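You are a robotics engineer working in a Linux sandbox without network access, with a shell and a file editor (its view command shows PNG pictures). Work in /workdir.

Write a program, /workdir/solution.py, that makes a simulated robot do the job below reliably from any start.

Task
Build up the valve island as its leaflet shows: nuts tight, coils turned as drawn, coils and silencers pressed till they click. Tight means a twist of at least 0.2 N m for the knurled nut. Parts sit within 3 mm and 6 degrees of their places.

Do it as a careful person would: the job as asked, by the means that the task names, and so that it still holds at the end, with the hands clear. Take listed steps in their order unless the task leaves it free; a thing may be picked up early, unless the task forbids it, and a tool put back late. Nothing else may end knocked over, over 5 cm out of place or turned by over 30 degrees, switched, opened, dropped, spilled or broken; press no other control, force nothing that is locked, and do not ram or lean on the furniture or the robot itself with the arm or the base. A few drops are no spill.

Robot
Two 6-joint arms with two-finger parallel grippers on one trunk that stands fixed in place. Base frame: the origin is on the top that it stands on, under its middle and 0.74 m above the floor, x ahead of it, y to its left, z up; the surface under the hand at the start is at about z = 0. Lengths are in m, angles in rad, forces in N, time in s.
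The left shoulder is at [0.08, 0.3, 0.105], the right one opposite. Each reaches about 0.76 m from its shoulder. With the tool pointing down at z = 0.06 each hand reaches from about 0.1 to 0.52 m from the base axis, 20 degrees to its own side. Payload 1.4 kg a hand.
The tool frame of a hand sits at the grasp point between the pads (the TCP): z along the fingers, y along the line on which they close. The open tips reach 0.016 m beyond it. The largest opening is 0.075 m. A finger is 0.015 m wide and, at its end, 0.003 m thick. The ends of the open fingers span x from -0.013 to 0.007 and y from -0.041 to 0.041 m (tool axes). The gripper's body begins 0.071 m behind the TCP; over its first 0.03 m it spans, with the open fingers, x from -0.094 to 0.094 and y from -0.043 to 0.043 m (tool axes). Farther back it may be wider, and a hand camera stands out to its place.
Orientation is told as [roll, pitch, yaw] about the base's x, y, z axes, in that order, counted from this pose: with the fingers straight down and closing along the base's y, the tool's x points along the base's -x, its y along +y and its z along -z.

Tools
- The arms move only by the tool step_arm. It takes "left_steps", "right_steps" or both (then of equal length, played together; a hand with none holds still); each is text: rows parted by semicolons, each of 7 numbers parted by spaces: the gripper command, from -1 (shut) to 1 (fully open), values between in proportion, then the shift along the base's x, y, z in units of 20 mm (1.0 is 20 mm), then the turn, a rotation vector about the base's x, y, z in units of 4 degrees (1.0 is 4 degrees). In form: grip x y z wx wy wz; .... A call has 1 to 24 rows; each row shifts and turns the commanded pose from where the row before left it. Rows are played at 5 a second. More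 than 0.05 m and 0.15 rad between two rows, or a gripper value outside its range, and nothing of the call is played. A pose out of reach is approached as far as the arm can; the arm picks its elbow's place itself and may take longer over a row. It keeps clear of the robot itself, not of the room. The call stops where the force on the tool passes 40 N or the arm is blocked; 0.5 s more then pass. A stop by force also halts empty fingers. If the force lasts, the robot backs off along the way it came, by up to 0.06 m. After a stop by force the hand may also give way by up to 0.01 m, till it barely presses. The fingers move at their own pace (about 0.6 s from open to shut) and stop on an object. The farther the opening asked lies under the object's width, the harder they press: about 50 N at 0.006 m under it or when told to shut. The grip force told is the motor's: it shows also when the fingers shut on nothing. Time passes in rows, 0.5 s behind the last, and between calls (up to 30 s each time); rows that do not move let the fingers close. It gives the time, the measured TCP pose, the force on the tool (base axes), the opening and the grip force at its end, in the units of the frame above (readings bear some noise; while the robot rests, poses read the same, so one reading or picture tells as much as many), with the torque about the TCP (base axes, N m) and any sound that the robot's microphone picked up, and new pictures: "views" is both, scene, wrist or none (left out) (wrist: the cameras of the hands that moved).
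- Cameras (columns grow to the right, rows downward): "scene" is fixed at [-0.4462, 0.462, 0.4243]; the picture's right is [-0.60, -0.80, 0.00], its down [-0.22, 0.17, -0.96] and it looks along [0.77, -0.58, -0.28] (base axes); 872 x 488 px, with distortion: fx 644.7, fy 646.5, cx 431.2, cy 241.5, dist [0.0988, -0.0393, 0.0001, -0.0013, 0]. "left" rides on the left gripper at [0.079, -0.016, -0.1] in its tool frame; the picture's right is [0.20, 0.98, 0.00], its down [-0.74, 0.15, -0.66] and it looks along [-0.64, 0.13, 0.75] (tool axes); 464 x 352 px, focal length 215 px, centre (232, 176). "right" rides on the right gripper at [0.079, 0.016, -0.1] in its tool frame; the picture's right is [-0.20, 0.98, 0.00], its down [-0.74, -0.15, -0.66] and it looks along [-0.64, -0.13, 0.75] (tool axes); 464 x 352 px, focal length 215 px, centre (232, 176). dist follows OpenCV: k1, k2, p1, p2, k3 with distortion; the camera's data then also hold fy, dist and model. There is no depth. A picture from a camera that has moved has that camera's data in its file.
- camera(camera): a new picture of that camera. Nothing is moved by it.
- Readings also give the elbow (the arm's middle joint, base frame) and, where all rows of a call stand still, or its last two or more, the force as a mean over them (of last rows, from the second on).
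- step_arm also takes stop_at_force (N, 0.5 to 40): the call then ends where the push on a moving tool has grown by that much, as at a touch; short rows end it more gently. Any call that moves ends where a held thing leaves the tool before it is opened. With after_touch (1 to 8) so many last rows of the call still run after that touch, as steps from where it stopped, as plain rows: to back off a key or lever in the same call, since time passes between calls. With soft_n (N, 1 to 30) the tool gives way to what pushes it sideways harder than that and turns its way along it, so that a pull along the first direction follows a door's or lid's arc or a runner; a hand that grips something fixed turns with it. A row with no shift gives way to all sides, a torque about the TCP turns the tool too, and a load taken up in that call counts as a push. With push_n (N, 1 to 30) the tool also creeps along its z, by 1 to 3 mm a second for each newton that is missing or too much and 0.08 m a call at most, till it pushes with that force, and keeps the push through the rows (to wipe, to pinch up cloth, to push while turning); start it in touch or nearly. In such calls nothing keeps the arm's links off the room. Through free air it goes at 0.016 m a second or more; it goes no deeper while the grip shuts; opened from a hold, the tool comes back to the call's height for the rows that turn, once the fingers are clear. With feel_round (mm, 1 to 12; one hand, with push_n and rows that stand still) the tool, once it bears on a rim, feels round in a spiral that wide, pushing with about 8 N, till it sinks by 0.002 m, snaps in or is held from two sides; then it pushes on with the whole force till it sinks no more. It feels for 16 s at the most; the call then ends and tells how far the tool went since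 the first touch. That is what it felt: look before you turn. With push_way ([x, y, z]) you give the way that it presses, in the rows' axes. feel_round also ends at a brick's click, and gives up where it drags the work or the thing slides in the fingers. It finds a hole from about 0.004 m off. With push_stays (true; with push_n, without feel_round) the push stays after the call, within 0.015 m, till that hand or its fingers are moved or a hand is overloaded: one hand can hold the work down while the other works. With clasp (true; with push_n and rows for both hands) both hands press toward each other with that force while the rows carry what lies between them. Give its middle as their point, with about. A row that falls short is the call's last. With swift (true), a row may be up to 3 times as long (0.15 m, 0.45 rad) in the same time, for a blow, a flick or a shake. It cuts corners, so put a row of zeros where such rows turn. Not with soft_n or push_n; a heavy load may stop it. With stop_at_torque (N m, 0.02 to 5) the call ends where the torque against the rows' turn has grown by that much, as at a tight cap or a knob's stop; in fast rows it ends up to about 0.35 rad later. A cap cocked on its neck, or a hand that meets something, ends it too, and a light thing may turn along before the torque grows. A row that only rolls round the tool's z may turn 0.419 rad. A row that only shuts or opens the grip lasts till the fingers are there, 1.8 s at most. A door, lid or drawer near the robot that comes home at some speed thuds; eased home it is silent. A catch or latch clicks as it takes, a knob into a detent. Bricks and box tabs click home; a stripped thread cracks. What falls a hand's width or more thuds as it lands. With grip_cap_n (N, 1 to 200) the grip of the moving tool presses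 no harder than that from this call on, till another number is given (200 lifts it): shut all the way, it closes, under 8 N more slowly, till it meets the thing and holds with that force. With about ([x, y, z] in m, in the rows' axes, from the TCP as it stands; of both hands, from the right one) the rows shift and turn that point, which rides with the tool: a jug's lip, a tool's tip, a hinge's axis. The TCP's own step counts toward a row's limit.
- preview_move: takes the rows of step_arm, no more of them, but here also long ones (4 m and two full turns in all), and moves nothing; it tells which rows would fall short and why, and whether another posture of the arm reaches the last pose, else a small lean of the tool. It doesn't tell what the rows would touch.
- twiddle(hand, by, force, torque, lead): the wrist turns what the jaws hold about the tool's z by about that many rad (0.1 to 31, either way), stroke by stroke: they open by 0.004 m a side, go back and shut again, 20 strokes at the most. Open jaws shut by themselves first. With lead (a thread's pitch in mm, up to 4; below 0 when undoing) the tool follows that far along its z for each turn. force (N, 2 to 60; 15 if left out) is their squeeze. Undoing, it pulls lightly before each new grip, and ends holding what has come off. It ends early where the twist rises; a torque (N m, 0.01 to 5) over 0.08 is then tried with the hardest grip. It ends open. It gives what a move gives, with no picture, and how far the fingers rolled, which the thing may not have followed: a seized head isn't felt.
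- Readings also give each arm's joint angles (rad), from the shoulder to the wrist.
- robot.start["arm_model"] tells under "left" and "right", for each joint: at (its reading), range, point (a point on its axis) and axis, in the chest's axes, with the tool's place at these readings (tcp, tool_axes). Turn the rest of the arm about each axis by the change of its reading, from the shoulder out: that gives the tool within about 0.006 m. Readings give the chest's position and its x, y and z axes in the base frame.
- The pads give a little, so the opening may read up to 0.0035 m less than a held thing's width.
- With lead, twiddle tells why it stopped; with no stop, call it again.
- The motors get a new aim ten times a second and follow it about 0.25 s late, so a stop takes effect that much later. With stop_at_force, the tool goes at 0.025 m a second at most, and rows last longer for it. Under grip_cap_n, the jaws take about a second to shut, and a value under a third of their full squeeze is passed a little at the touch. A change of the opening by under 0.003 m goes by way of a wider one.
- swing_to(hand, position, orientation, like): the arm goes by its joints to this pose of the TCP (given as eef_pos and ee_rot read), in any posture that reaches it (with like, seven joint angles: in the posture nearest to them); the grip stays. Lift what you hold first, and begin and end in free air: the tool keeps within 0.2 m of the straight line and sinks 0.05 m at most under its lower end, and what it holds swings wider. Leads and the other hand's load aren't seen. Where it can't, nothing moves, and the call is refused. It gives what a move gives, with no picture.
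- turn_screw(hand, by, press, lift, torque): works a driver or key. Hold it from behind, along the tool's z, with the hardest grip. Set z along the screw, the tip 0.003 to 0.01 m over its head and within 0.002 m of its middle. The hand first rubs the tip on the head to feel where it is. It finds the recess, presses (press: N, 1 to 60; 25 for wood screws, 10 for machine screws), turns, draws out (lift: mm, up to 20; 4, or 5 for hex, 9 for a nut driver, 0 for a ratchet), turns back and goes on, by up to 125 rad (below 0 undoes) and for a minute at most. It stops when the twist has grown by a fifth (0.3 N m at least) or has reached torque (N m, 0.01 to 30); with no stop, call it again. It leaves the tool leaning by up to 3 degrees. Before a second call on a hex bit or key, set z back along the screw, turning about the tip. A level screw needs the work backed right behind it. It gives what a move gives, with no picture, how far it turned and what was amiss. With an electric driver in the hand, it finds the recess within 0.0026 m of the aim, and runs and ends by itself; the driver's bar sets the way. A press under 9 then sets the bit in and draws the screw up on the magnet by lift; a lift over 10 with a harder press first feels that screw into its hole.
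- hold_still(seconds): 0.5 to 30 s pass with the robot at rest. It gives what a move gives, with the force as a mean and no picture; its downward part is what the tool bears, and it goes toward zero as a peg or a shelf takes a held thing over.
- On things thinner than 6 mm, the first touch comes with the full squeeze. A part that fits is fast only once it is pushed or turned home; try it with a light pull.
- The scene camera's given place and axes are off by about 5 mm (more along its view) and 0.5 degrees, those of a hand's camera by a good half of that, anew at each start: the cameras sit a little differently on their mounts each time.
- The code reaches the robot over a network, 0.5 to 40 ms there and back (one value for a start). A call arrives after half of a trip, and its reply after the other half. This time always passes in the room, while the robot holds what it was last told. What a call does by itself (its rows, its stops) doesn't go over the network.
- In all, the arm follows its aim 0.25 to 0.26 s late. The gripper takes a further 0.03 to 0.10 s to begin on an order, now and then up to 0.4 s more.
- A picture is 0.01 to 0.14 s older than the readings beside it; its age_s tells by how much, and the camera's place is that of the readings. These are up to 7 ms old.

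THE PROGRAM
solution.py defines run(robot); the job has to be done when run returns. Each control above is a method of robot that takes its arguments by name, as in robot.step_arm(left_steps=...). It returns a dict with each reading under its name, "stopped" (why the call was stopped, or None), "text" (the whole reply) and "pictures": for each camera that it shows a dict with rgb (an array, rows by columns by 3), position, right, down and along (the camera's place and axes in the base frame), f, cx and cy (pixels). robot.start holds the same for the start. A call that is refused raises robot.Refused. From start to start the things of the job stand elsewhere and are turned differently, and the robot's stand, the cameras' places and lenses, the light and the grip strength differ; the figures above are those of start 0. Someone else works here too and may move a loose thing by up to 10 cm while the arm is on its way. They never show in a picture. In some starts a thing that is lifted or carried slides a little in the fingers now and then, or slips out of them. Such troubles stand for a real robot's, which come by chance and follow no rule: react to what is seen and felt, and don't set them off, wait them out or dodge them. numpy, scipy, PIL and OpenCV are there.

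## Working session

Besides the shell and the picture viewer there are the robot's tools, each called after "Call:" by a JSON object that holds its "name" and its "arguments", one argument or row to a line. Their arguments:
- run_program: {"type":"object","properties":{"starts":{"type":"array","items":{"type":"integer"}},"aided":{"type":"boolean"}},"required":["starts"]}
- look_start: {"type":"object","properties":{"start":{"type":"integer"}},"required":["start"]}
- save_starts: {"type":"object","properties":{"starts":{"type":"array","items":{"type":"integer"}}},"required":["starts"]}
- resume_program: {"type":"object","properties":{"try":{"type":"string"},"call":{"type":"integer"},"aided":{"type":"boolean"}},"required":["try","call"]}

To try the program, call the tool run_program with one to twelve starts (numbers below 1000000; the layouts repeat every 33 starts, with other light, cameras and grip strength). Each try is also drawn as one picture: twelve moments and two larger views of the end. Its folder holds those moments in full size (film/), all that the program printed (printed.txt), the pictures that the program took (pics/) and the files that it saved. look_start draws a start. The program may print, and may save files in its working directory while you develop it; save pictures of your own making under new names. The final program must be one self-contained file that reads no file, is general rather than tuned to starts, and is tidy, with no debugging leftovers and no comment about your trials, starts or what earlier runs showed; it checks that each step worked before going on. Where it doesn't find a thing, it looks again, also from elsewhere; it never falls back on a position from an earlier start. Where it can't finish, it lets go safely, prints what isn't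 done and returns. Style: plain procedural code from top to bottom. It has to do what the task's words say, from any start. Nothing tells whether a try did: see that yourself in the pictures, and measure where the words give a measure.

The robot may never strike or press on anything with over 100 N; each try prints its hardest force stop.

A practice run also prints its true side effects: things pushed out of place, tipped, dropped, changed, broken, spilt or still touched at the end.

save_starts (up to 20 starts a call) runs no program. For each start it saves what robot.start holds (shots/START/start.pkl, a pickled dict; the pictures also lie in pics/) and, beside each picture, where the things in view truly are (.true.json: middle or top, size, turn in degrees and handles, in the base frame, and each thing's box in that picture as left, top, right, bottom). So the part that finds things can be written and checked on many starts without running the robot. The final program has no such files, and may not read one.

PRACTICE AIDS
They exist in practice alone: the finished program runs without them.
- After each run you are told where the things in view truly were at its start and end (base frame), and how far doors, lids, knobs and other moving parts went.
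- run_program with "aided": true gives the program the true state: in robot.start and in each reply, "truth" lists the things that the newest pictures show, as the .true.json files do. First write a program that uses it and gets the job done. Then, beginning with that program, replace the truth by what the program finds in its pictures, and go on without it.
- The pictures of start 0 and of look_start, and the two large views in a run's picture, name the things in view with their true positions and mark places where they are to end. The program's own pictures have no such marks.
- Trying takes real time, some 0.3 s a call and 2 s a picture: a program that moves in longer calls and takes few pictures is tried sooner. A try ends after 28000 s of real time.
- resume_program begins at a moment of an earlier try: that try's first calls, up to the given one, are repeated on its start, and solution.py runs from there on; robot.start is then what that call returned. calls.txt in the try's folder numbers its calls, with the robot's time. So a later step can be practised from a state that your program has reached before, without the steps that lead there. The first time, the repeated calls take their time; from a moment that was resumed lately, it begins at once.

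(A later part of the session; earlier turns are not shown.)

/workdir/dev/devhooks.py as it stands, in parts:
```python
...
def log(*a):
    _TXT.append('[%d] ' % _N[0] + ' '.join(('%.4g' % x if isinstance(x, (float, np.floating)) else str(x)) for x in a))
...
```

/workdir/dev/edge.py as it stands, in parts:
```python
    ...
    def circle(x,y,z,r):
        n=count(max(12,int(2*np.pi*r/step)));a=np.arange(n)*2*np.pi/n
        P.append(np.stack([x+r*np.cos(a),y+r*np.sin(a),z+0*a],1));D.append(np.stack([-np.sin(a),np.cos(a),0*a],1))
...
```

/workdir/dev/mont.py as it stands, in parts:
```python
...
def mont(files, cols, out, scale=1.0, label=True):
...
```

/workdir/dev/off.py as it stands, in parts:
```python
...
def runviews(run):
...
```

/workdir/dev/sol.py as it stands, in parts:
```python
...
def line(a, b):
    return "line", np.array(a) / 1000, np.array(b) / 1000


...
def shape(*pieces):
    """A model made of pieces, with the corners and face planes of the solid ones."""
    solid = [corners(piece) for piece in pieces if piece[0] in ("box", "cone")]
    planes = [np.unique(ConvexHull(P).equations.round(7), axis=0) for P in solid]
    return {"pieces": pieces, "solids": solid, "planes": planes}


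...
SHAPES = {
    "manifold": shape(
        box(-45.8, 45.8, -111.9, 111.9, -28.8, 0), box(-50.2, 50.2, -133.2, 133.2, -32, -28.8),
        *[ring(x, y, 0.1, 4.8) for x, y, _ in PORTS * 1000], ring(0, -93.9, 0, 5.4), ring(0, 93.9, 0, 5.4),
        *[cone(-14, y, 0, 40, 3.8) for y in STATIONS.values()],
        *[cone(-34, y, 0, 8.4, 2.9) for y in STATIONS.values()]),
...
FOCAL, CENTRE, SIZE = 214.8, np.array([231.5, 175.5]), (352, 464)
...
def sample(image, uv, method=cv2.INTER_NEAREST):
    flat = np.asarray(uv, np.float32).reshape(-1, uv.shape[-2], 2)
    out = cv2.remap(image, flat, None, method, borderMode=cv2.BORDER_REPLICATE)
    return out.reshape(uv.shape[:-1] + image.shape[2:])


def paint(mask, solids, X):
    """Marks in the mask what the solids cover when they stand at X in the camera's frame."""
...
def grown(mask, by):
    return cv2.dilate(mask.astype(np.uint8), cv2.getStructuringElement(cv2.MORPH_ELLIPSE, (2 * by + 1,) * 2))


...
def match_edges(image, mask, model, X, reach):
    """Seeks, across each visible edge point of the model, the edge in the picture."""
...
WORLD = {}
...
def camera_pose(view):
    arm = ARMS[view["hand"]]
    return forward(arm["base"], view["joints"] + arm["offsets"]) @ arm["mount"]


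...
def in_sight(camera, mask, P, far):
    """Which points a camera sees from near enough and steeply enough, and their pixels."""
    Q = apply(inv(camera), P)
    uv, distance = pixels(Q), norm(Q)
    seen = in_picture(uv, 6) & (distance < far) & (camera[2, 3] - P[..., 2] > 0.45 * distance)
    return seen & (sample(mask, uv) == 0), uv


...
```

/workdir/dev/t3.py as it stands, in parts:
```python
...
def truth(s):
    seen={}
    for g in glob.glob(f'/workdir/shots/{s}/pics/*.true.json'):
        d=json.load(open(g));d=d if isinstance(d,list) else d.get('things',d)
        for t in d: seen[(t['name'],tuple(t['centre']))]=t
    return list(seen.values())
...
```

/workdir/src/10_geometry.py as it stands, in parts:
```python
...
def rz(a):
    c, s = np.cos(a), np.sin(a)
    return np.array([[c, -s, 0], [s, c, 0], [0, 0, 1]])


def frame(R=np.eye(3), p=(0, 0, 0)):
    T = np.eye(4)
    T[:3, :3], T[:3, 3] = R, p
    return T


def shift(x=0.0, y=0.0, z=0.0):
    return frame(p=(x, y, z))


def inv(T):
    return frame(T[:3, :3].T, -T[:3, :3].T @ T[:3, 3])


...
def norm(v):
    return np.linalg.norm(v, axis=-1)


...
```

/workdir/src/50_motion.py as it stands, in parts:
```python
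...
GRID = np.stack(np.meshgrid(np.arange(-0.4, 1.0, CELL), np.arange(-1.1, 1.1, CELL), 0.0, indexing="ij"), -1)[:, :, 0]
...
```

```bash
cd /workdir && cat dev/devhooks.py dev/build.py dev/off.py dev/t3.py dev/expbase.py dev/exp5.py dev/exp6.py dev/exp7.py dev/exp4.py dev/mont.py
```

```text
import pickle as _pk, time as _time, traceback as _tb
np.set_printoptions(precision=2, suppress=True, linewidth=200)
_LOG = []
_TXT = []
_N = [0]
def log(*a):
    _TXT.append('[%d] ' % _N[0] + ' '.join(('%.4g' % x if isinstance(x, (float, np.floating)) else str(x)) for x in a))
def mm(d):
    return np.r_[np.array(d[:3]) * 1e3, np.degrees(d[3:])].round(1)
def show(name, view, *fits, k=2):
    im = cv2.resize(np.ascontiguousarray(view['rgb'][:, :, ::-1]), None, fx=k, fy=k, interpolation=cv2.INTER_CUBIC)
    for f in fits:
        if f and 'uv' in f:
            for p, g in zip(f['uv'], f['met']):
                cv2.circle(im, tuple(((p + 0.5) * k - 0.5).round().astype(int)), 1, (0, 255, 0) if g else (255, 0, 255), -1)
    cv2.imwrite('v%04d_%s.jpg' % (_N[0], name), im)
class _Spy:
    def __init__(s, r):
        s._r = r; s.start = r.start; s.Refused = r.Refused; s.truth = r.start.get('truth')
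    def __getattr__(s, n):
        def f(**kw):
            _N[0] += 1
            r = getattr(s._r, n)(**kw)
            s.truth = r.get('truth', s.truth)
            _LOG.append((_N[0], n, kw, {k: v for k, v in r.items() if k != 'pictures'}))
            extra = {k: v for k, v in r.items() if not (k.startswith(('left_', 'right_', 'chest', 'left joints', 'right joints', 'stopped in')) or k in ('text', 'clock', 'pictures', 'truth', 'taken', 'stops so far')) and v is not None}
            if extra: log('   <' + n + '>', extra)
            return r
        return f
def _strip(x):
    if isinstance(x, dict): return {k: _strip(v) for k, v in x.items() if k not in ('robot', 'image', 'tone', 'light', 'table', 'mask', 'rgb')}
    if isinstance(x, list): return [_strip(v) for v in x]
    return x
_SNAP = {}
def snap():
    _SNAP[_N[0]] = _pk.dumps((_strip(ARMS), _strip({k: v for k, v in WORLD.items() if k != 'views'})))
_run = run
def run(robot):
    t = _time.time()
    try:
        _run(_Spy(robot))
    except Exception:
        log(_tb.format_exc()); print(_tb.format_exc()[-700:])
    log('real s', _time.time() - t, 'cpu', _time.process_time())
    open('log.txt', 'w').write('\n'.join(_TXT) + '\n')
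    _pk.dump((robot.start, _LOG, _strip(ARMS), _strip(WORLD), _SNAP), open('log.pkl', 'wb'))
import sys,glob,re
# usage: build.py [final] [extra files...]
final='final' in sys.argv[1:]
s=''.join(open(f).read() for f in sorted(glob.glob('/workdir/src/*.py'))+[a for a in sys.argv[1:] if a!='final'])
if final:
    s=''.join(l for l in s.splitlines(True) if not l.rstrip().endswith('# DEV'))
    s=re.sub(r',\n +}\n','}\n',s).rstrip()+'\n'
else:
    s+='\n'+open('/workdir/dev/devhooks.py').read()
    open('/workdir/dev/sol.py','w').write(s)
open('/workdir/solution.py','w').write(s)
import pickle,sys
import sol
from sol import *
import dv
def views(run):
    st,lg,V=dv.load(run)
    class R: start=st
    begin(R);W=[]
    for v in V:
        note(v['r']);W.append(look(v['h'],v))
    for h in SIDE: calibrate_mount(h,[w for w in W if w['hand']==h and w['width']>0.07][:8])
    for w in W: w['mask']=gripper_mask(w['hand'],w['width'])
    s=[t for t in st['truth'] if t['name']=='silencer stand'][0]['centre']
    return st,W,shift(s[0]-0.075,s[1]-0.225,0.032)
import glob
def runviews(run):
    st,L,A,W,S=pickle.load(open(f'/workdir/runs/{run}/log.pkl','rb'))
    ARMS.update(A);WORLD.update(W)
    for h in SIDE: ARMS[h].setdefault('base',BASES[h])
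    files=sorted((f for f in glob.glob(f'/workdir/runs/{run}/pics/*.png') if '/000_' not in f),key=lambda f:int(f.split('/')[-1].split('_')[0]));V={};note(st)
    for n,name,kw,r in L:
        if 'left_eef_pos' in r: note(r)
        if name=='camera':
            f=files.pop(0)
            if kw['camera'] in SIDE: V[n]=look(kw['camera'],{'rgb':cv2.imread(f)[:,:,::-1]});V[n]['truth']=r.get('truth')
    return st,V
import json,glob
from sol import *
def truth(s):
    seen={}
    for g in glob.glob(f'/workdir/shots/{s}/pics/*.true.json'):
        d=json.load(open(g));d=d if isinstance(d,list) else d.get('things',d)
        for t in d: seen[(t['name'],tuple(t['centre']))]=t
    return list(seen.values())
if __name__=='__main__':
  ims=[]
  for s in range(20):
    T=truth(s);im=np.full((300,520,3),255,np.uint8)
    px=lambda P:np.c_[260-P[:,1]*340,285-P[:,0]*340].astype(np.int32)
    for t in T:
        if s==6 and t['name']=='leaflet': print(t)
        sz=t['size'];P=np.array([[-1,-1],[1,-1],[1,1],[-1,1]])*np.array(sz[:2])/2@rz(np.radians(t['yaw']))[:2,:2].T+t['centre'][:2]
        c={'blue':(255,0,0),'yellow':(0,200,220),'red':(0,0,255),'knurled':(150,150,150),'solenoid':(0,0,0),'silencer':(0,120,180)}.get(t['name'].split()[0],(0,160,0))
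        cv2.polylines(im,[px(P)],True,c,1 if c==(0,160,0) or 'stand' in t['name'] else 2)
        if 'stand' in t['name'] and s!=6: cv2.polylines(im,[px(np.array([[-1,-1],[1,-1],[1,1],[-1,1]])*(.05,.133)+t['centre'][:2]-(.075,.225))],True,(200,0,200),1)
    for p in ((0,0),(.06,.3),(.06,-.3)): cv2.circle(im,tuple(px(np.array([p]))[0].tolist()),14,(90,90,90),1)
    cv2.putText(im,str(s),(5,20),0,.7,(0,0,0),2);im[0]=0;im[:,0]=0;ims.append(im)
  cv2.imwrite('/tmp/m.png',np.vstack([np.hstack(ims[i:i+4]) for i in range(0,20,4)]))
def cal_views(h,P,n,rng):
    out=[];space=room(h)
    for _ in range(20000):
        R=rz(rng.uniform(-np.pi,np.pi))@rx(rng.normal(0,0.15))@ry(rng.normal(0,0.2))
        uv=np.array([rng.uniform(190,270),rng.uniform(70,120)])
        ray=R@MOUNTS[h][:3,:3]@np.append((uv-CENTRE)/FOCAL,1);ray/=norm(ray)
        T=frame(R,P-ray*rng.uniform(.16,.26)-R@MOUNTS[h][:3,3]);q=reach(h,T,.08)
        if q is None or T[2,3]<.11 or T[0,3]>0.36 or clearance(space,q)<0.03: continue
        out.append(q)
        if len(out)==n: break
    return sorted(out,key=lambda q:q[5])
def truth_pose(t):
    k=t['name'].split()[-1]
    return frame(rz(np.radians(t['yaw']+90)),t['centre'][:2]+[0])@shift(-0.008 if k=='coil' else 0)
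def park(h): return travel(h,np.array([SIDE[h]*0.9,0.1,1.35,1.4,0,0]))
def setup(robot,hands):
    begin(robot)
    tr=robot.start['truth']
    st=[t for t in tr if t['name']=='silencer stand'][0]['centre']
    M0=WORLD['M0']=WORLD['manifold']=shift(st[0]-0.075,st[1]-0.225,0.032)
    rng=np.random.default_rng(0)
    for h in hands:
        V=[look(h,robot.start['pictures'][h])]
        park(OTHER[h])
        for q in cal_views(h,M0[:3,3],8,rng):
            travel(h,q,0.03);V.append(look(h))
        calibrate_mount(h,V)
        for v in V:
            f=find_manifold(v)
            if f: add_sighting(v,f)
    calibrate()
    log('M',mm(delta(M0,WORLD['manifold'])),[np.degrees(a['offsets']) for a in ARMS.values()],np.round([s['misfit'] for s in WORLD['sightings']],1))
    for t in tr:
        k=t['name'].split()[-1]
        if k in SHAPES: WORLD['parts'].append(dict(kind=k,colour=t['name'].split()[0],pose=WORLD['manifold']@inv(M0)@truth_pose(t),state='loose'))
def cover(view,but=(),held=True):
    C=inv(camera_pose(view));m=np.zeros(SIZE,np.uint8);arm=ARMS[view['hand']]
    for p in WORLD['parts']:
        if p['state']=='placed' and not any(p is b for b in but): paint(m,SHAPES[p['kind']]['solids'],C@p['pose'])
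    if held and arm['held']: paint(m,SHAPES[arm['held']['kind']]['solids'],inv(arm['mount'])@arm['held']['in_hand'])
    return grown(m,3)|view['mask']
def pick(h,part,G,width):
    k=part['kind'];yaw=0.01 if k in('nut','silencer') else 5
    travel(h,reach(h,shift(z=0.06)@part['pose']@G))
    for z in (0.03,0):
        v=look(h);C=camera_pose(v)
        f=fit(v['image'],v['mask'],SHAPES[k],inv(C)@part['pose'],spread(10,10,1,.4,.4,yaw),(10,8,5,3,2,2))
        d=delta(part['pose'],C@f['pose']);log('part',k,mm(d),f['score'],f['seen']);show('pick',v,f)
        part['pose']=moved(part['pose'],d*[1,1,0,0,0,1])
        ARMS[h]['grip']=width
        glide(h,shift(z=z)@part['pose']@G)
    grip(h,0)
    part['in_hand']=inv(hand_pose(h))@part['pose'];part['state']='held';ARMS[h]['held']=part
    log('in hand by kin',mm(delta(inv(G),part['in_hand'])))
    part['in_hand'][1,3]=0
    inhand(h,look(h),G)
    glide(h,shift(z=0.06)@part['pose']@G)
    inhand(h,look(h),G)
def inhand(h,v,G):
    arm=ARMS[h];part=arm['held'];k=part['kind']
    f=fit(v['image'],v['mask'],SHAPES[k],inv(arm['mount'])@part['in_hand'],spread(2,1,2,.5,3,.01 if k in('nut','silencer') else .5),(6,4,3,2,2))
    part['in_hand']=arm['mount']@f['pose']
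    log('in hand',mm(delta(inv(G),part['in_hand'])),f['score'],f['seen'],'sd',mm(np.sqrt(np.diag(np.linalg.inv(f['information']+np.eye(6))))))
    return f
def observe(h,G,goal,name):
    v=look(h);f=inhand(h,v,G);C=camera_pose(v);M=WORLD['manifold']
    m=fit(v['image'],cover(v),SHAPES['manifold'],inv(C)@M,spread(1.5,1.5,1.5,.5,.5,.5),(5,3,2,2))
    rel=inv(m['pose'])@f['pose']
    log(name,'manifold vs kin',mm(delta(M,C@m['pose'])),m['score'],m['count'],'PART vs goal',mm(delta(goal,rel)));show(name,v,f,m)
    return rel
def align(h,G,goal,n=5):
    M=WORLD['manifold'];arm=ARMS[h]
    for i in range(n):
        rel=observe(h,G,goal,'align');d=delta(goal,rel)
        if norm(d[:2])<0.0004 and norm(d[3:])<0.01 or i==n-1: break
        K=arm['held']['in_hand']
        play(h,[arm['aim']@K@moved(np.eye(4),-d*(1 if i==0 else .7))@inv(K)])
def tr(robot,name):
    log('TRUTH',[(t['name'],(np.array(t['centre'])-WORLD['M0'][:3,3]).round(3).tolist(),t['yaw'],t['tilt'],t['foot_top_z']) for t in robot.truth if t['name'].endswith(name) and abs(t['centre'][0]-WORLD['M0'][0,3])<.07 and abs(t['centre'][1]-WORLD['M0'][1,3])<.13])
def near(kind,x,y): return min((p for p in WORLD['parts'] if p['kind']==kind and p['state']=='loose'),key=lambda p:norm(p['pose'][:2,3]-(x,y)))
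def restore(robot,run,n):
    import pickle
    A,W=pickle.loads(pickle.load(open(f'/workdir/runs/{run}/log.pkl','rb'))[4][n])
    ARMS.update(A);WORLD.update(W);WORLD['robot']=robot;WORLD['views']=[]
    for a in ARMS.values():
        if a['held']: a['held']=[p for p in WORLD['parts'] if p['state']=='held'][0]
    if 'left_eef_pos' in robot.start: note(robot.start)
def down(h,G,seat,name,fmax,step=0.003,n=14):
    arm=ARMS[h];M=WORLD['manifold']
    for i in range(n):
        r=play(h,[shift(z=-step)@arm['aim']])
        log('  kin',mm(delta(M@seat,hand_pose(h)@arm['held']['in_hand'])))
        if arm['force'][2]>fmax or r['stopped']: break
    show('down',look(h));tr(WORLD['robot'],name)
def run(robot):
    setup(robot,['right','left']);M=WORLD['manifold'];h='left';arm=ARMS[h]
    part=[p for p in WORLD['parts'] if p['colour']=='blue'][0]
    G=shift(-0.012,0,0.024)
    pick(h,part,G,0.05)
    seat=shift(0,0.05,0)
    travel(h,reach(h,M@seat@shift(z=0.055)@G))
    glide(h,M@seat@shift(z=0.044)@inv(part['in_hand']))
    align(h,G,seat@shift(z=0.044),3)
    play(h,[arm['aim']@shift(z=-0.004*i) for i in range(1,13)])
    grip(h,0.04);arm['held']=None;part.update(state='placed',pose=M@seat)
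    glide(h,hand_pose(h)@shift(z=0.06));look(h);tr(robot,'valve');park(h)
    log('======== NUT');h='right';arm=ARMS[h]
    part=near('nut',0.232,-0.239);G=shift(-0.002,0,0.0185);part['pose'][:3,:3]=np.eye(3)
    pick(h,part,G,0.05)
    seat=shift(-0.014,0.05,0.028)@frame(rz(1.0))
    travel(h,reach(h,M@seat@shift(z=0.024)@G))
    glide(h,M@seat@shift(z=0.016)@inv(part['in_hand']))
    align(h,G,seat@shift(z=0.016),3)
    snap()
    down(h,G,seat,'nut',5)
    snap()
    z=0.007;a=0
    def at(a,z): return as_read(h,M@seat@frame(rz(a),(0,0,z))@G)
    grip(h,0,grip_cap_n=20)
    for i in range(22):
        A=np.linspace(a,-1.5,int((a+1.5)/0.135)+2)[1:]
        r=play(h,[at(b,z+(b-a)*0.0002) for b in A],stop_at_torque=0.3)
        d=delta(M@seat,hand_pose(h)@inv(G));z=max(0,z+(d[5]-a)*0.0002)
        log('stroke',i,r['clock'],'z',z,mm(d));v=look(h);tr(robot,'nut')
        if i%3==0 or r['stopped']: show('tw',v)
        if r['stopped']: break
        grip(h,0.032);a=1.5
        play(h,[at(b,z) for b in np.linspace(-1.5,a,24)[1:]])
        grip(h,0)
    snap()
    grip(h,0.032,grip_cap_n=200);arm['held']=None;part.update(state='placed',pose=M@seat)
    glide(h,hand_pose(h)@shift(z=0.04));look(h);tr(robot,'nut')
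    log('======== COIL')
    part=near('coil',0.401,-0.181);G=shift(0,0,0.016)@frame(ry(-0.3))@shift(-0.002,0,0.008)
    pick(h,part,G,0.05)
    seat=shift(0.028,0.05,0.028)
    travel(h,reach(h,M@seat@shift(z=0.036)@G))
    glide(h,M@seat@shift(z=0.028)@inv(part['in_hand']))
    align(h,G,seat@shift(z=0.028),3)
    snap()
    down(h,G,seat,'coil',25,0.003)
    grip(h,0.04);arm['held']=None;part.update(state='placed',pose=M@seat)
    glide(h,hand_pose(h)@shift(z=0.03));show('end',look(h));tr(robot,'coil')
def run(robot):
    restore(robot,'008_start9',193);h='right';arm=ARMS[h];M=WORLD['manifold']
    G=shift(-0.002,0,0.0185);seat=shift(-0.014,0.05,0.028)@frame(rz(1.0))
    def at(a,z=0): return as_read(h,M@seat@frame(rz(a),(0,0,z))@G)
    a=1.5
    for cap,tq,step in ((30,.15,.135),(30,.25,.05),(40,.25,.05),(40,.3,.135),(200,.3,.03),(200,.3,.135),(200,2,.05),(200,2,.135),(200,2,.135)):
        grip(h,0.032);play(h,[at(b) for b in np.linspace(a,1.5,24)[1:]])
        grip(h,0,grip_cap_n=cap)
        r=play(h,[at(1.5-step*i) for i in range(1,13)],stop_at_torque=tq)
        d=delta(M@seat,hand_pose(h)@inv(G));a=d[5];log('>>>',cap,tq,step,'turned',1.5-a);look(h);tr(robot,'nut')
def run(robot):
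    begin(robot);survey()
    log('M',WORLD['manifold'][:3,3]*1e3,np.degrees(yaw_of(WORLD['manifold'])),[np.degrees(a['offsets']) for a in ARMS.values()],len(WORLD['views']),[(s['hand'][0],round(s['misfit'])) for s in WORLD['sightings']])
    cv2.imwrite('map.png',np.dstack([WORLD['bare']*200,WORLD['looks'].clip(0,2)*100,(WORLD['open']<0)*200]).astype(np.uint8)[::-1,::-1])
def down(h,G,seat,name,fmax,step=0.003,n=14):
    arm=ARMS[h]
    for i in range(n):
        r=play(h,[arm['aim']@shift(z=-step)])
        observe(h,G,seat,'down')
        if arm['force'][2]>fmax or r['stopped']: break
    tr(WORLD['robot'],name)
def run(robot):
    h='left';setup(robot,[h]);M=WORLD['manifold'];arm=ARMS[h]
    part=[p for p in WORLD['parts'] if p['colour']=='red'][0]
    G=shift(-0.012,0,0.024)
    pick(h,part,G,0.05)
    seat=shift(0,-0.05,0)
    travel(h,reach(h,M@seat@shift(z=0.055)@G))
    glide(h,M@seat@shift(z=0.044)@inv(part['in_hand']))
    align(h,G,seat@shift(z=0.044))
    play(h,[arm['aim']@shift(z=-0.004*i) for i in range(1,13)])
    grip(h,0.04);arm['held']=None;part.update(state='placed',pose=M@seat)
    glide(h,hand_pose(h)@shift(z=0.06));look(h);tr(robot,'valve')
    log('======== NUT')
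    part=near('nut',0.187,0.233);G=shift(-0.002,0,0.0185);part['pose'][:3,:3]=np.eye(3)
    pick(h,part,G,0.05)
    seat=shift(-0.014,-0.05,0.028)
    travel(h,reach(h,M@seat@shift(z=0.035)@G))
    glide(h,M@seat@shift(z=0.016)@inv(part['in_hand']))
    align(h,G,seat@shift(z=0.016))
    down(h,G,seat,'nut',8)
    snap()
    for i in range(6):
        r=note(robot.twiddle(hand=h,by=6.3,lead=1.25,torque=0.3));arm['aim']=arm['read'];arm['grip']=arm['width']
        log('twiddle',r['clock'],arm['force'],arm['torque'],arm['width'],mm(delta(M@seat@G,hand_pose(h))));show('tw',look(h));tr(robot,'nut')
        if r['stopped']: break
    grip(h,0.04);arm['held']=None;part.update(state='placed',pose=M@seat)
    glide(h,hand_pose(h)@shift(z=0.05));look(h);tr(robot,'nut')
    log('======== COIL')
    part=near('coil',0.169,0);G=shift(-0.002,0,0.024)
    pick(h,part,G,0.05)
    seat=shift(0.028,-0.05,0.028)
    travel(h,reach(h,M@seat@shift(z=0.04)@G))
    glide(h,M@seat@shift(z=0.028)@inv(part['in_hand']))
    align(h,G,seat@shift(z=0.028))
    down(h,G,seat,'coil',25,0.004)
    grip(h,0.04);arm['held']=None;part.update(state='placed',pose=M@seat)
    glide(h,hand_pose(h)@shift(z=0.04));look(h);tr(robot,'coil')
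    log('======== SILENCER')
    part=near('silencer',0.178,0.43);G=shift(-0.002,0,0.036);part['pose'][:3,:3]=rz(0.8)
    pick(h,part,G,0.045)
    seat=shift(0,0.094,-0.012)
    travel(h,reach(h,M@seat@shift(z=0.04)@G))
    glide(h,M@seat@shift(z=0.016)@inv(part['in_hand']))
    align(h,G,seat@shift(z=0.016))
    down(h,G,seat,'silencer',25)
    grip(h,0.04);arm['held']=None;part.update(state='placed',pose=M@seat)
    glide(h,hand_pose(h)@shift(z=0.05));look(h);tr(robot,'silencer')
import sys, cv2, numpy as np
def mont(files, cols, out, scale=1.0, label=True):
    ims=[cv2.imread(f) if isinstance(f,str) else f for f in files]
    ims=[cv2.resize(i,None,fx=scale,fy=scale,interpolation=cv2.INTER_CUBIC if scale>1 else cv2.INTER_AREA) for i in ims]
    h=max(i.shape[0] for i in ims); w=max(i.shape[1] for i in ims)
    rows=(len(ims)+cols-1)//cols
    M=np.zeros((rows*h,cols*w,3),np.uint8)
    for k,i in enumerate(ims):
        if label and isinstance(files[k],str):
            cv2.putText(i,'/'.join(files[k].split('/')[-3:]).replace('/pics/',':'),(4,14),0,0.45,(0,255,255),1)
        M[k//cols*h:k//cols*h+i.shape[0],k%cols*w:k%cols*w+i.shape[1]]=i
    cv2.imwrite(out,M)
if __name__=='__main__':
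    mont(sys.argv[4:],int(sys.argv[2]),sys.argv[1],float(sys.argv[3]))
```

```bash
cd /workdir && ls runs/011_start7 runs/011_start7/pics | head -70 && tail -3 runs/011_start7/log.txt && python3 dev/mont.py /tmp/m.png 5 0.7 $(ls runs/011_start7/pics/*.png | grep -v scene | head -30) && python3 dev/mont.py /tmp/m2.png 3 2.2 runs/011_start*/map.png runs/010_start0/map.png
```

```text
runs/011_start7:
calls.txt
film
film.png
log.pkl
log.txt
map.png
pics
printed.txt
solution.py

runs/011_start7/pics:
000_left.json
000_left.png
000_right.json
000_right.png
000_scene.json
000_scene.png
004_left.json
004_left.png
005_right.json
005_right.png
007_left.json
007_left.png
010_left.json
010_left.png
014_left.json
014_left.png
017_left.json
017_left.png
021_left.json
021_left.png
024_left.json
024_left.png
028_left.json
028_left.png
031_left.json
031_left.png
033_left.json
033_left.png
036_left.json
036_left.png
038_left.json
038_left.png
044_left.json
044_left.png
046_left.json
046_left.png
049_left.json
049_left.png
054_right.json
054_right.png
057_right.json
057_right.png
061_right.json
061_right.png
064_right.json
064_right.png
066_right.json
066_right.png
069_right.json
069_right.png
071_right.json
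071_right.png
074_right.json
074_right.png
076_right.json
076_right.png
079_right.json
079_right.png
[94] play right 3 {} lag [-0.1  0.3  0.2 -0.1 -0.  -0. ] F [ 2.1 -1.3  2.4] T [ 0.04 -0.01  0.03] w 0.0749 0.3
[94] M [241.32 230.89  32.02] 0.198 [array([ 0.16, -0.28, -0.04, -0.39, -0.25, -2.13]), array([ 0.36,  0.52, -0.14, -4.01, -1.21,  1.31])] 40 [('l', 14), ('l', 5), ('l', 14), ('r', 29), ('r', 6), ('l', 3), ('l', 3), ('l', 11), ('l', 5), ('r', 4), ('r', 2), ('r', 13), ('r', 4), ('r', 1)]
[94] real s 98.18 cpu 11.29
```

View /tmp/m.png

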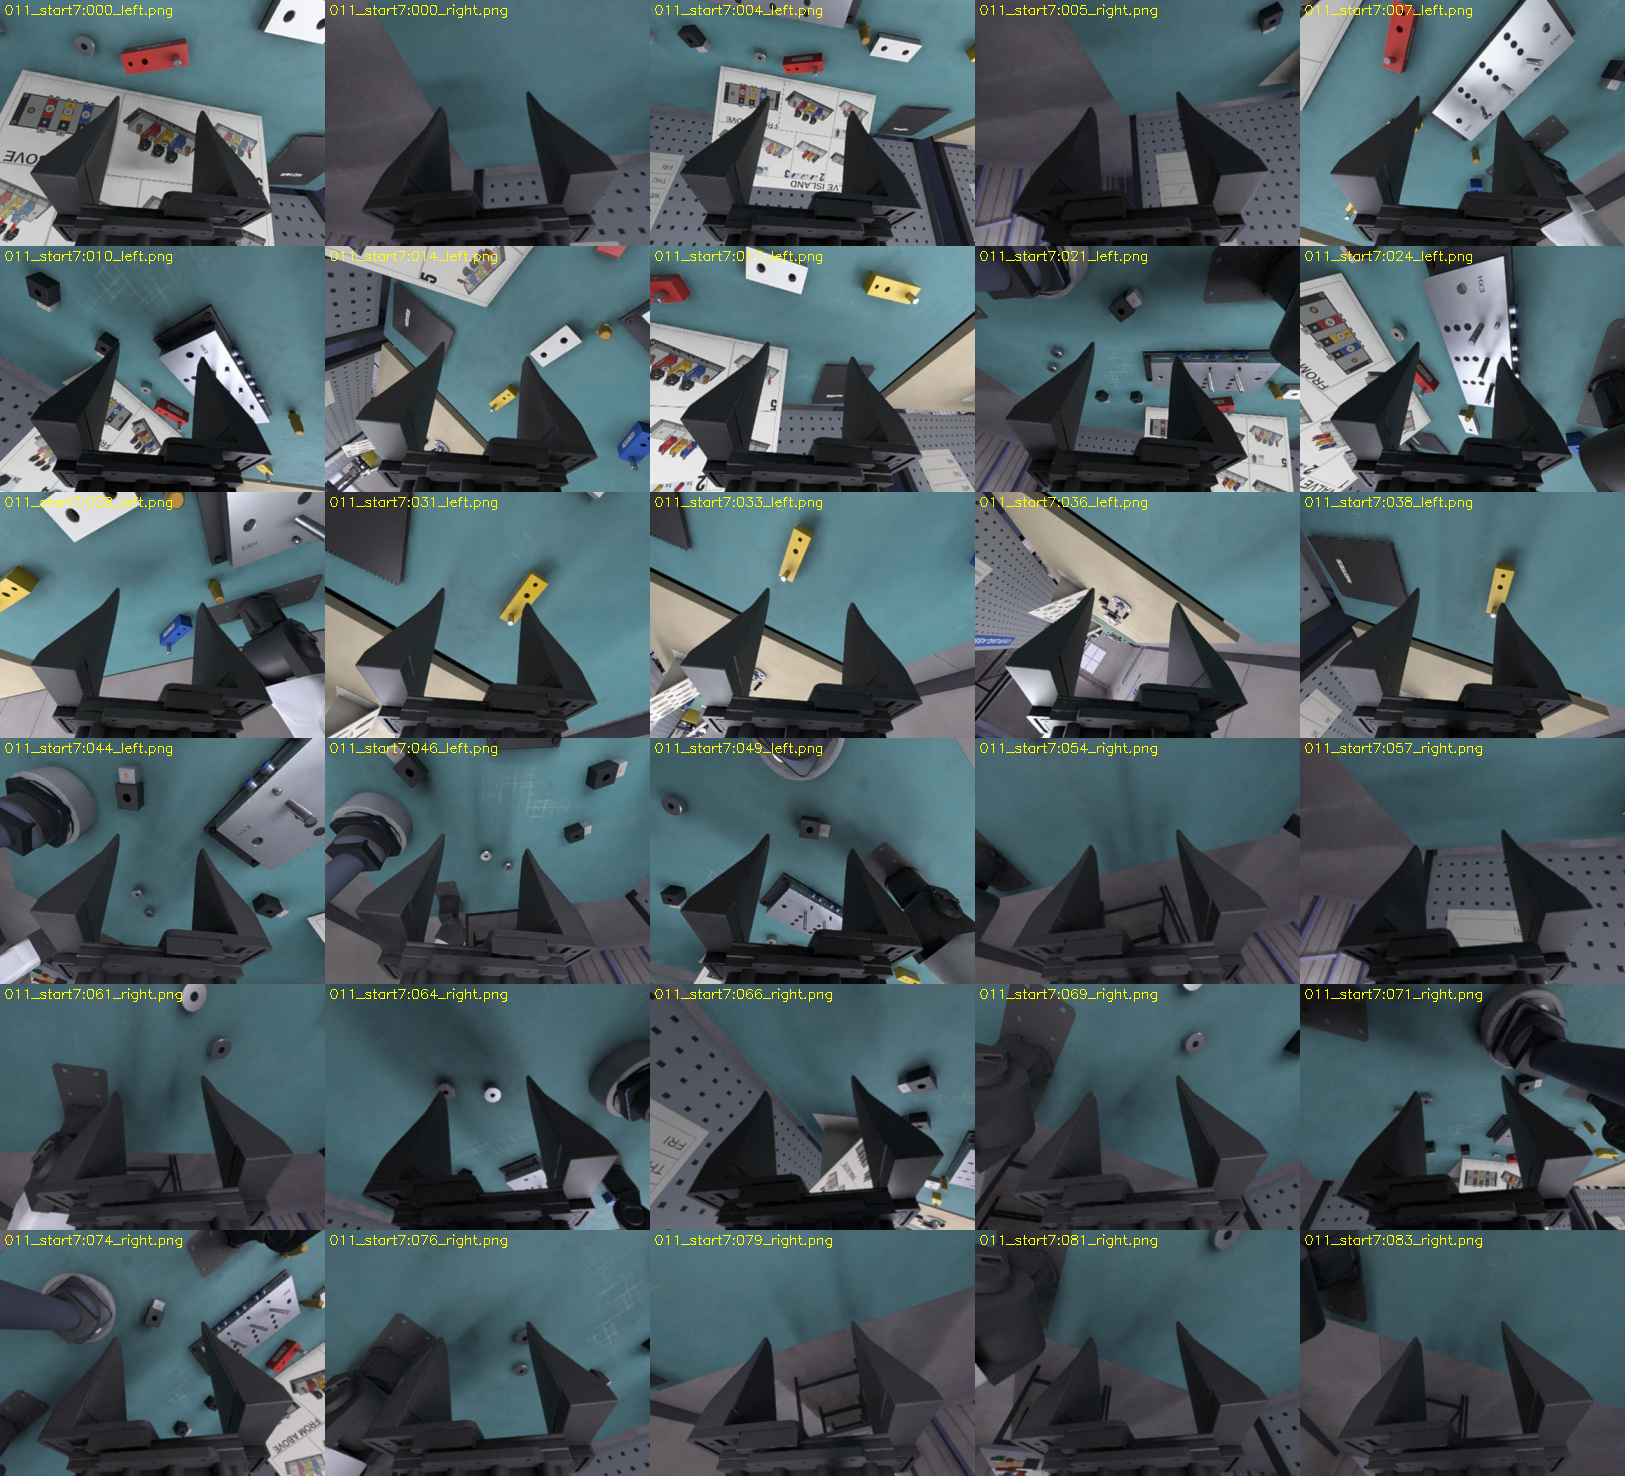

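View /tmp/m2.png

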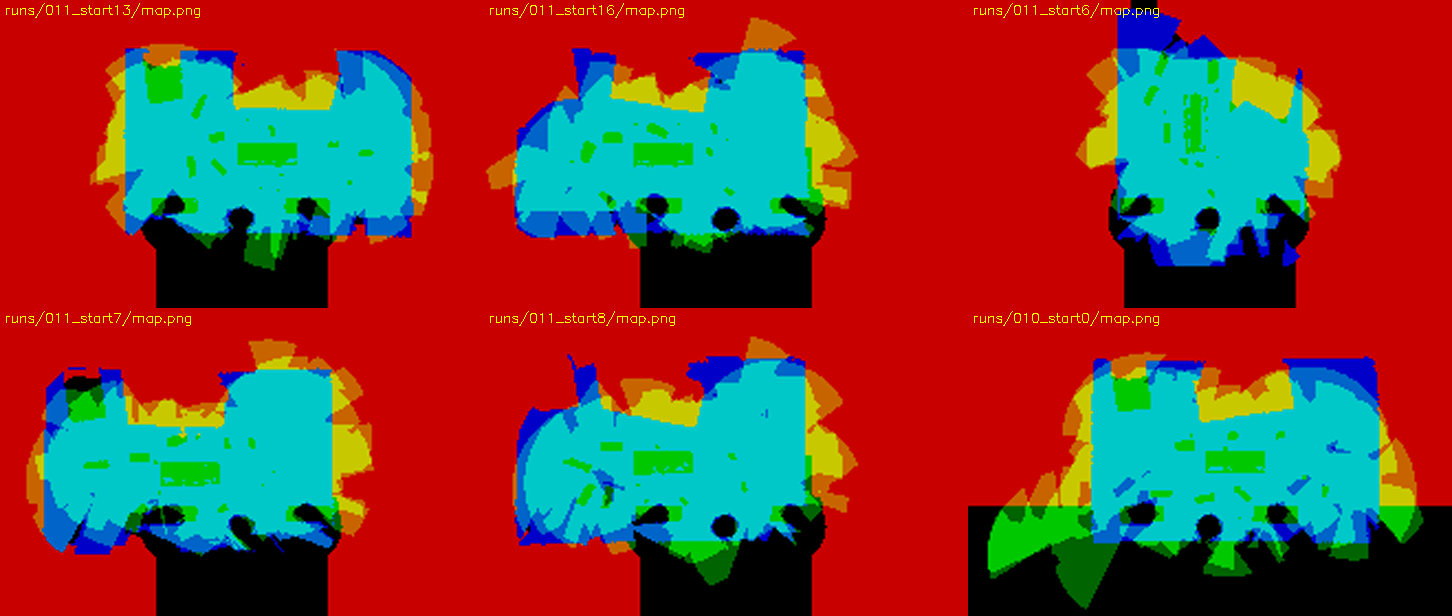

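```bash
cd /workdir/dev && rm -f c1.pkl t5.pkl && cat > t8.py <<'E'
from off import *
from t3 import truth
np.set_printoptions(precision=3, suppress=True, linewidth=200)
def truth_pose(t):
    k=t['name'].split()[-1]
    return frame(rz(np.radians(t['yaw']+90)),t['centre'][:2]+[0])@shift(-0.008 if k=='coil' else 0)
if __name__=='__main__':
  import collections
  S=collections.defaultdict(list)
  for run in ['010_start0','011_start7','011_start8','011_start13','011_start16','011_start6']:
    s=int(run.split('start')[1]);st,V=runviews(run);T=truth(s)
    print(run,[ (t['centre'],t['size'],t['yaw'],t['tilt']) for t in T if t['name']=='leaflet'],len(T),{t['name'] for t in T})
    for t in T:
        k=t['name'].split()[-1]
        if k not in SHAPES: continue
        for v in V.values():
            X=inv(camera_pose(v))@truth_pose(t)
            if norm(X[:3,3])>0.3 or X[2,3]<.05: continue
            m=paint(np.zeros(SIZE,np.uint8),SHAPES[k]['solids'],X);m=(cv2.erode(m,np.ones((5,5),np.uint8))>0)&(v['mask']==0)
            if m.sum()>30: S[t['name']].append(np.c_[v['tone'][m],np.log(v['light'][m]+.01)][::max(1,m.sum()//100)])
    for v in V.values():
        seen,uv=in_sight(camera_pose(v),grown(v['mask'],5),GRID,0.3);seen&=cv2.erode(WORLD['bare'].astype(np.uint8),np.ones((11,11),np.uint8))>0
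        S['table'].append(np.c_[sample(v['tone'],uv)[seen],np.log(sample(v['light'],uv)[seen]+.01)][::3])
  ims=[]
  for k,L in S.items():
    L=np.vstack(L);im=np.full((400,400,3),255,np.uint8)
    for g in np.arange(-2,2.1,.5): cv2.line(im,(int(200+g*90),0),(int(200+g*90),400),(200,200,200) if g else 0);cv2.line(im,(0,int(200+g*90)),(400,int(200+g*90)),(200,200,200) if g else 0)
    for a,b,l in L: cv2.circle(im,(int(200+a*90),int(200-b*90)),0,(255,0,0) if l<-.97 else (0,160,0) if l<-.4 else (0,0,255))
    cv2.putText(im,k,(5,20),0,.6,0);ims.append(im)
  from mont import mont;mont(ims,4,'/tmp/m.png')
E
python3 t8.py
```

```text
010_start0 [([0.599, -0.16, 0.133], [0.42, 0.193, 0.265], -81.0, 0)] 14 {'silencer stand', 'leaflet', 'silencer', 'red valve', 'solenoid coil', 'notebook', 'knurled nut', 'blue valve', 'yellow valve'}
011_start7 [([0.552, 0.288, 0.133], [0.42, 0.193, 0.265], -93.0, 0)] 13 {'silencer stand', 'leaflet', 'silencer', 'red valve', 'solenoid coil', 'knurled nut', 'blue valve', 'yellow valve'}
011_start8 [([0.586, 0.319, 0.133], [0.42, 0.193, 0.265], -103.0, 0)] 13 {'silencer stand', 'leaflet', 'silencer', 'red valve', 'solenoid coil', 'knurled nut', 'blue valve', 'yellow valve'}
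011_start13 [([0.594, -0.187, 0.133], [0.42, 0.193, 0.265], -91.0, 0)] 13 {'silencer stand', 'leaflet', 'silencer', 'red valve', 'solenoid coil', 'notebook', 'knurled nut', 'blue valve', 'yellow valve'}
011_start16 [([0.609, 0.292, 0.133], [0.42, 0.193, 0.265], -100.0, 0)] 13 {'silencer stand', 'leaflet', 'silencer', 'red valve', 'solenoid coil', 'knurled nut', 'blue valve', 'yellow valve'}
011_start6 [([0.645, -0.267, 0.076], [0.42, 0.193, 0.265], 168.0, 99)] 13 {'silencer stand', 'leaflet', 'silencer', 'red valve', 'solenoid coil', 'knurled nut', 'blue valve', 'yellow valve'}
```

View /tmp/m.png

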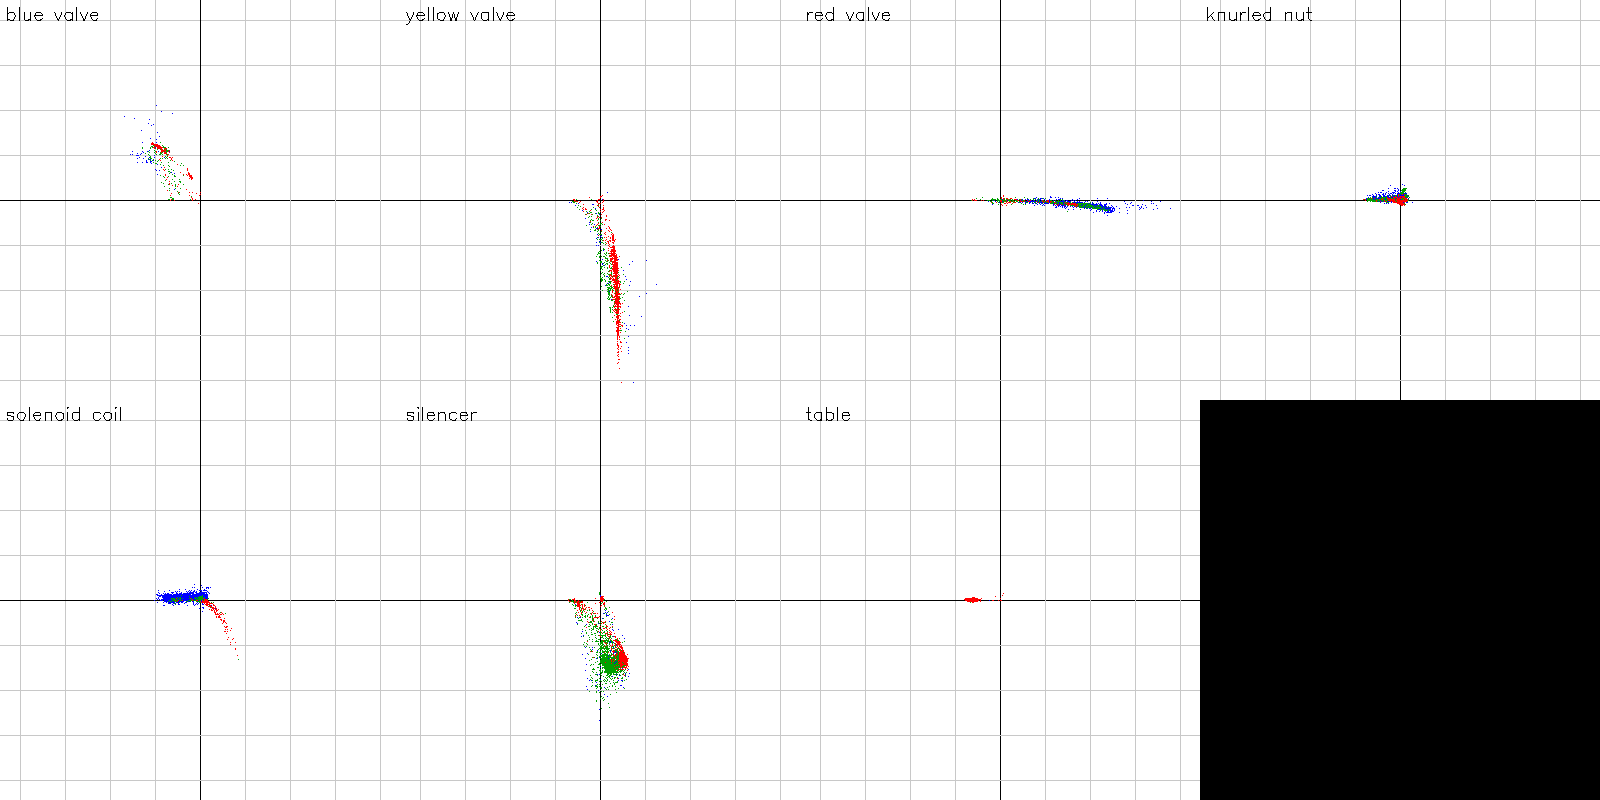

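```bash
cd /workdir/dev && cat > t9.py <<'E'
from t8 import *
from mont import mont
D=[]
for run in ['010_start0','011_start7','011_start8','011_start13','011_start16']:
    s=int(run.split('start')[1]);st,V=runviews(run);T=truth(s)
    t=[t for t in T if t['name']=='leaflet'][0];L=truth_pose(t)@shift(-0.0965)
    for v in V.values(): D.append((v['image'],v['mask'],inv(camera_pose(v))@L))
def board(a,x0=0,z0=0,w=210):
    top=x0+(265-z0)*np.tan(np.radians(a))
    return shape(*[line((x0,y,z0),(top,y,265)) for y in(-w,w)])
def score(m):
    n=g=0
    for im,mask,X in D:
        f=match_edges(im,mask,m,X,3)
        if f: n+=len(f['offset']);g+=((f['weight']>.5)*np.exp(-f['offset']**2/2)).sum()
    return round(g/n,2)
for x0 in(-4,0,4,8): print(x0,[score(board(a,x0)) for a in (0,24,26,27,28,29,30,31,32,34)])
m=shape(*board(28)['pieces'],line((0,-210,0),(0,210,0)),line((0,-210,0),(193,-210,0)),line((0,210,0),(193,210,0)));ims=[]
for im,mask,X in D:
    f=match_edges(im,mask,board(28),X,3)
    if f and len(f['uv'])>35:
        f=match_edges(im,mask,m,X,3);i=cv2.resize(im[...,::-1].astype(np.uint8),None,fx=1,fy=1)
        for p in f['uv'][::2]: cv2.circle(i,tuple(p.round().astype(int).tolist()),1,(0,0,255),-1)
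        ims.append(i)
print(len(ims));mont(ims[::max(1,len(ims)//9)][:9],3,'/tmp/m.png')
E
python3 t9.py
```

```text
-4 [np.float64(0.2), np.float64(0.31), np.float64(0.35), np.float64(0.38), np.float64(0.41), np.float64(0.43), np.float64(0.45), np.float64(0.43), np.float64(0.43), np.float64(0.44)]
0 [np.float64(0.22), np.float64(0.36), np.float64(0.41), np.float64(0.44), np.float64(0.46), np.float64(0.47), np.float64(0.44), np.float64(0.45), np.float64(0.46), np.float64(0.41)]
4 [np.float64(0.26), np.float64(0.41), np.float64(0.46), np.float64(0.47), np.float64(0.46), np.float64(0.45), np.float64(0.44), np.float64(0.44), np.float64(0.43), np.float64(0.38)]
8 [np.float64(0.26), np.float64(0.43), np.float64(0.45), np.float64(0.44), np.float64(0.43), np.float64(0.42), np.float64(0.42), np.float64(0.42), np.float64(0.38), np.float64(0.36)]
42
```

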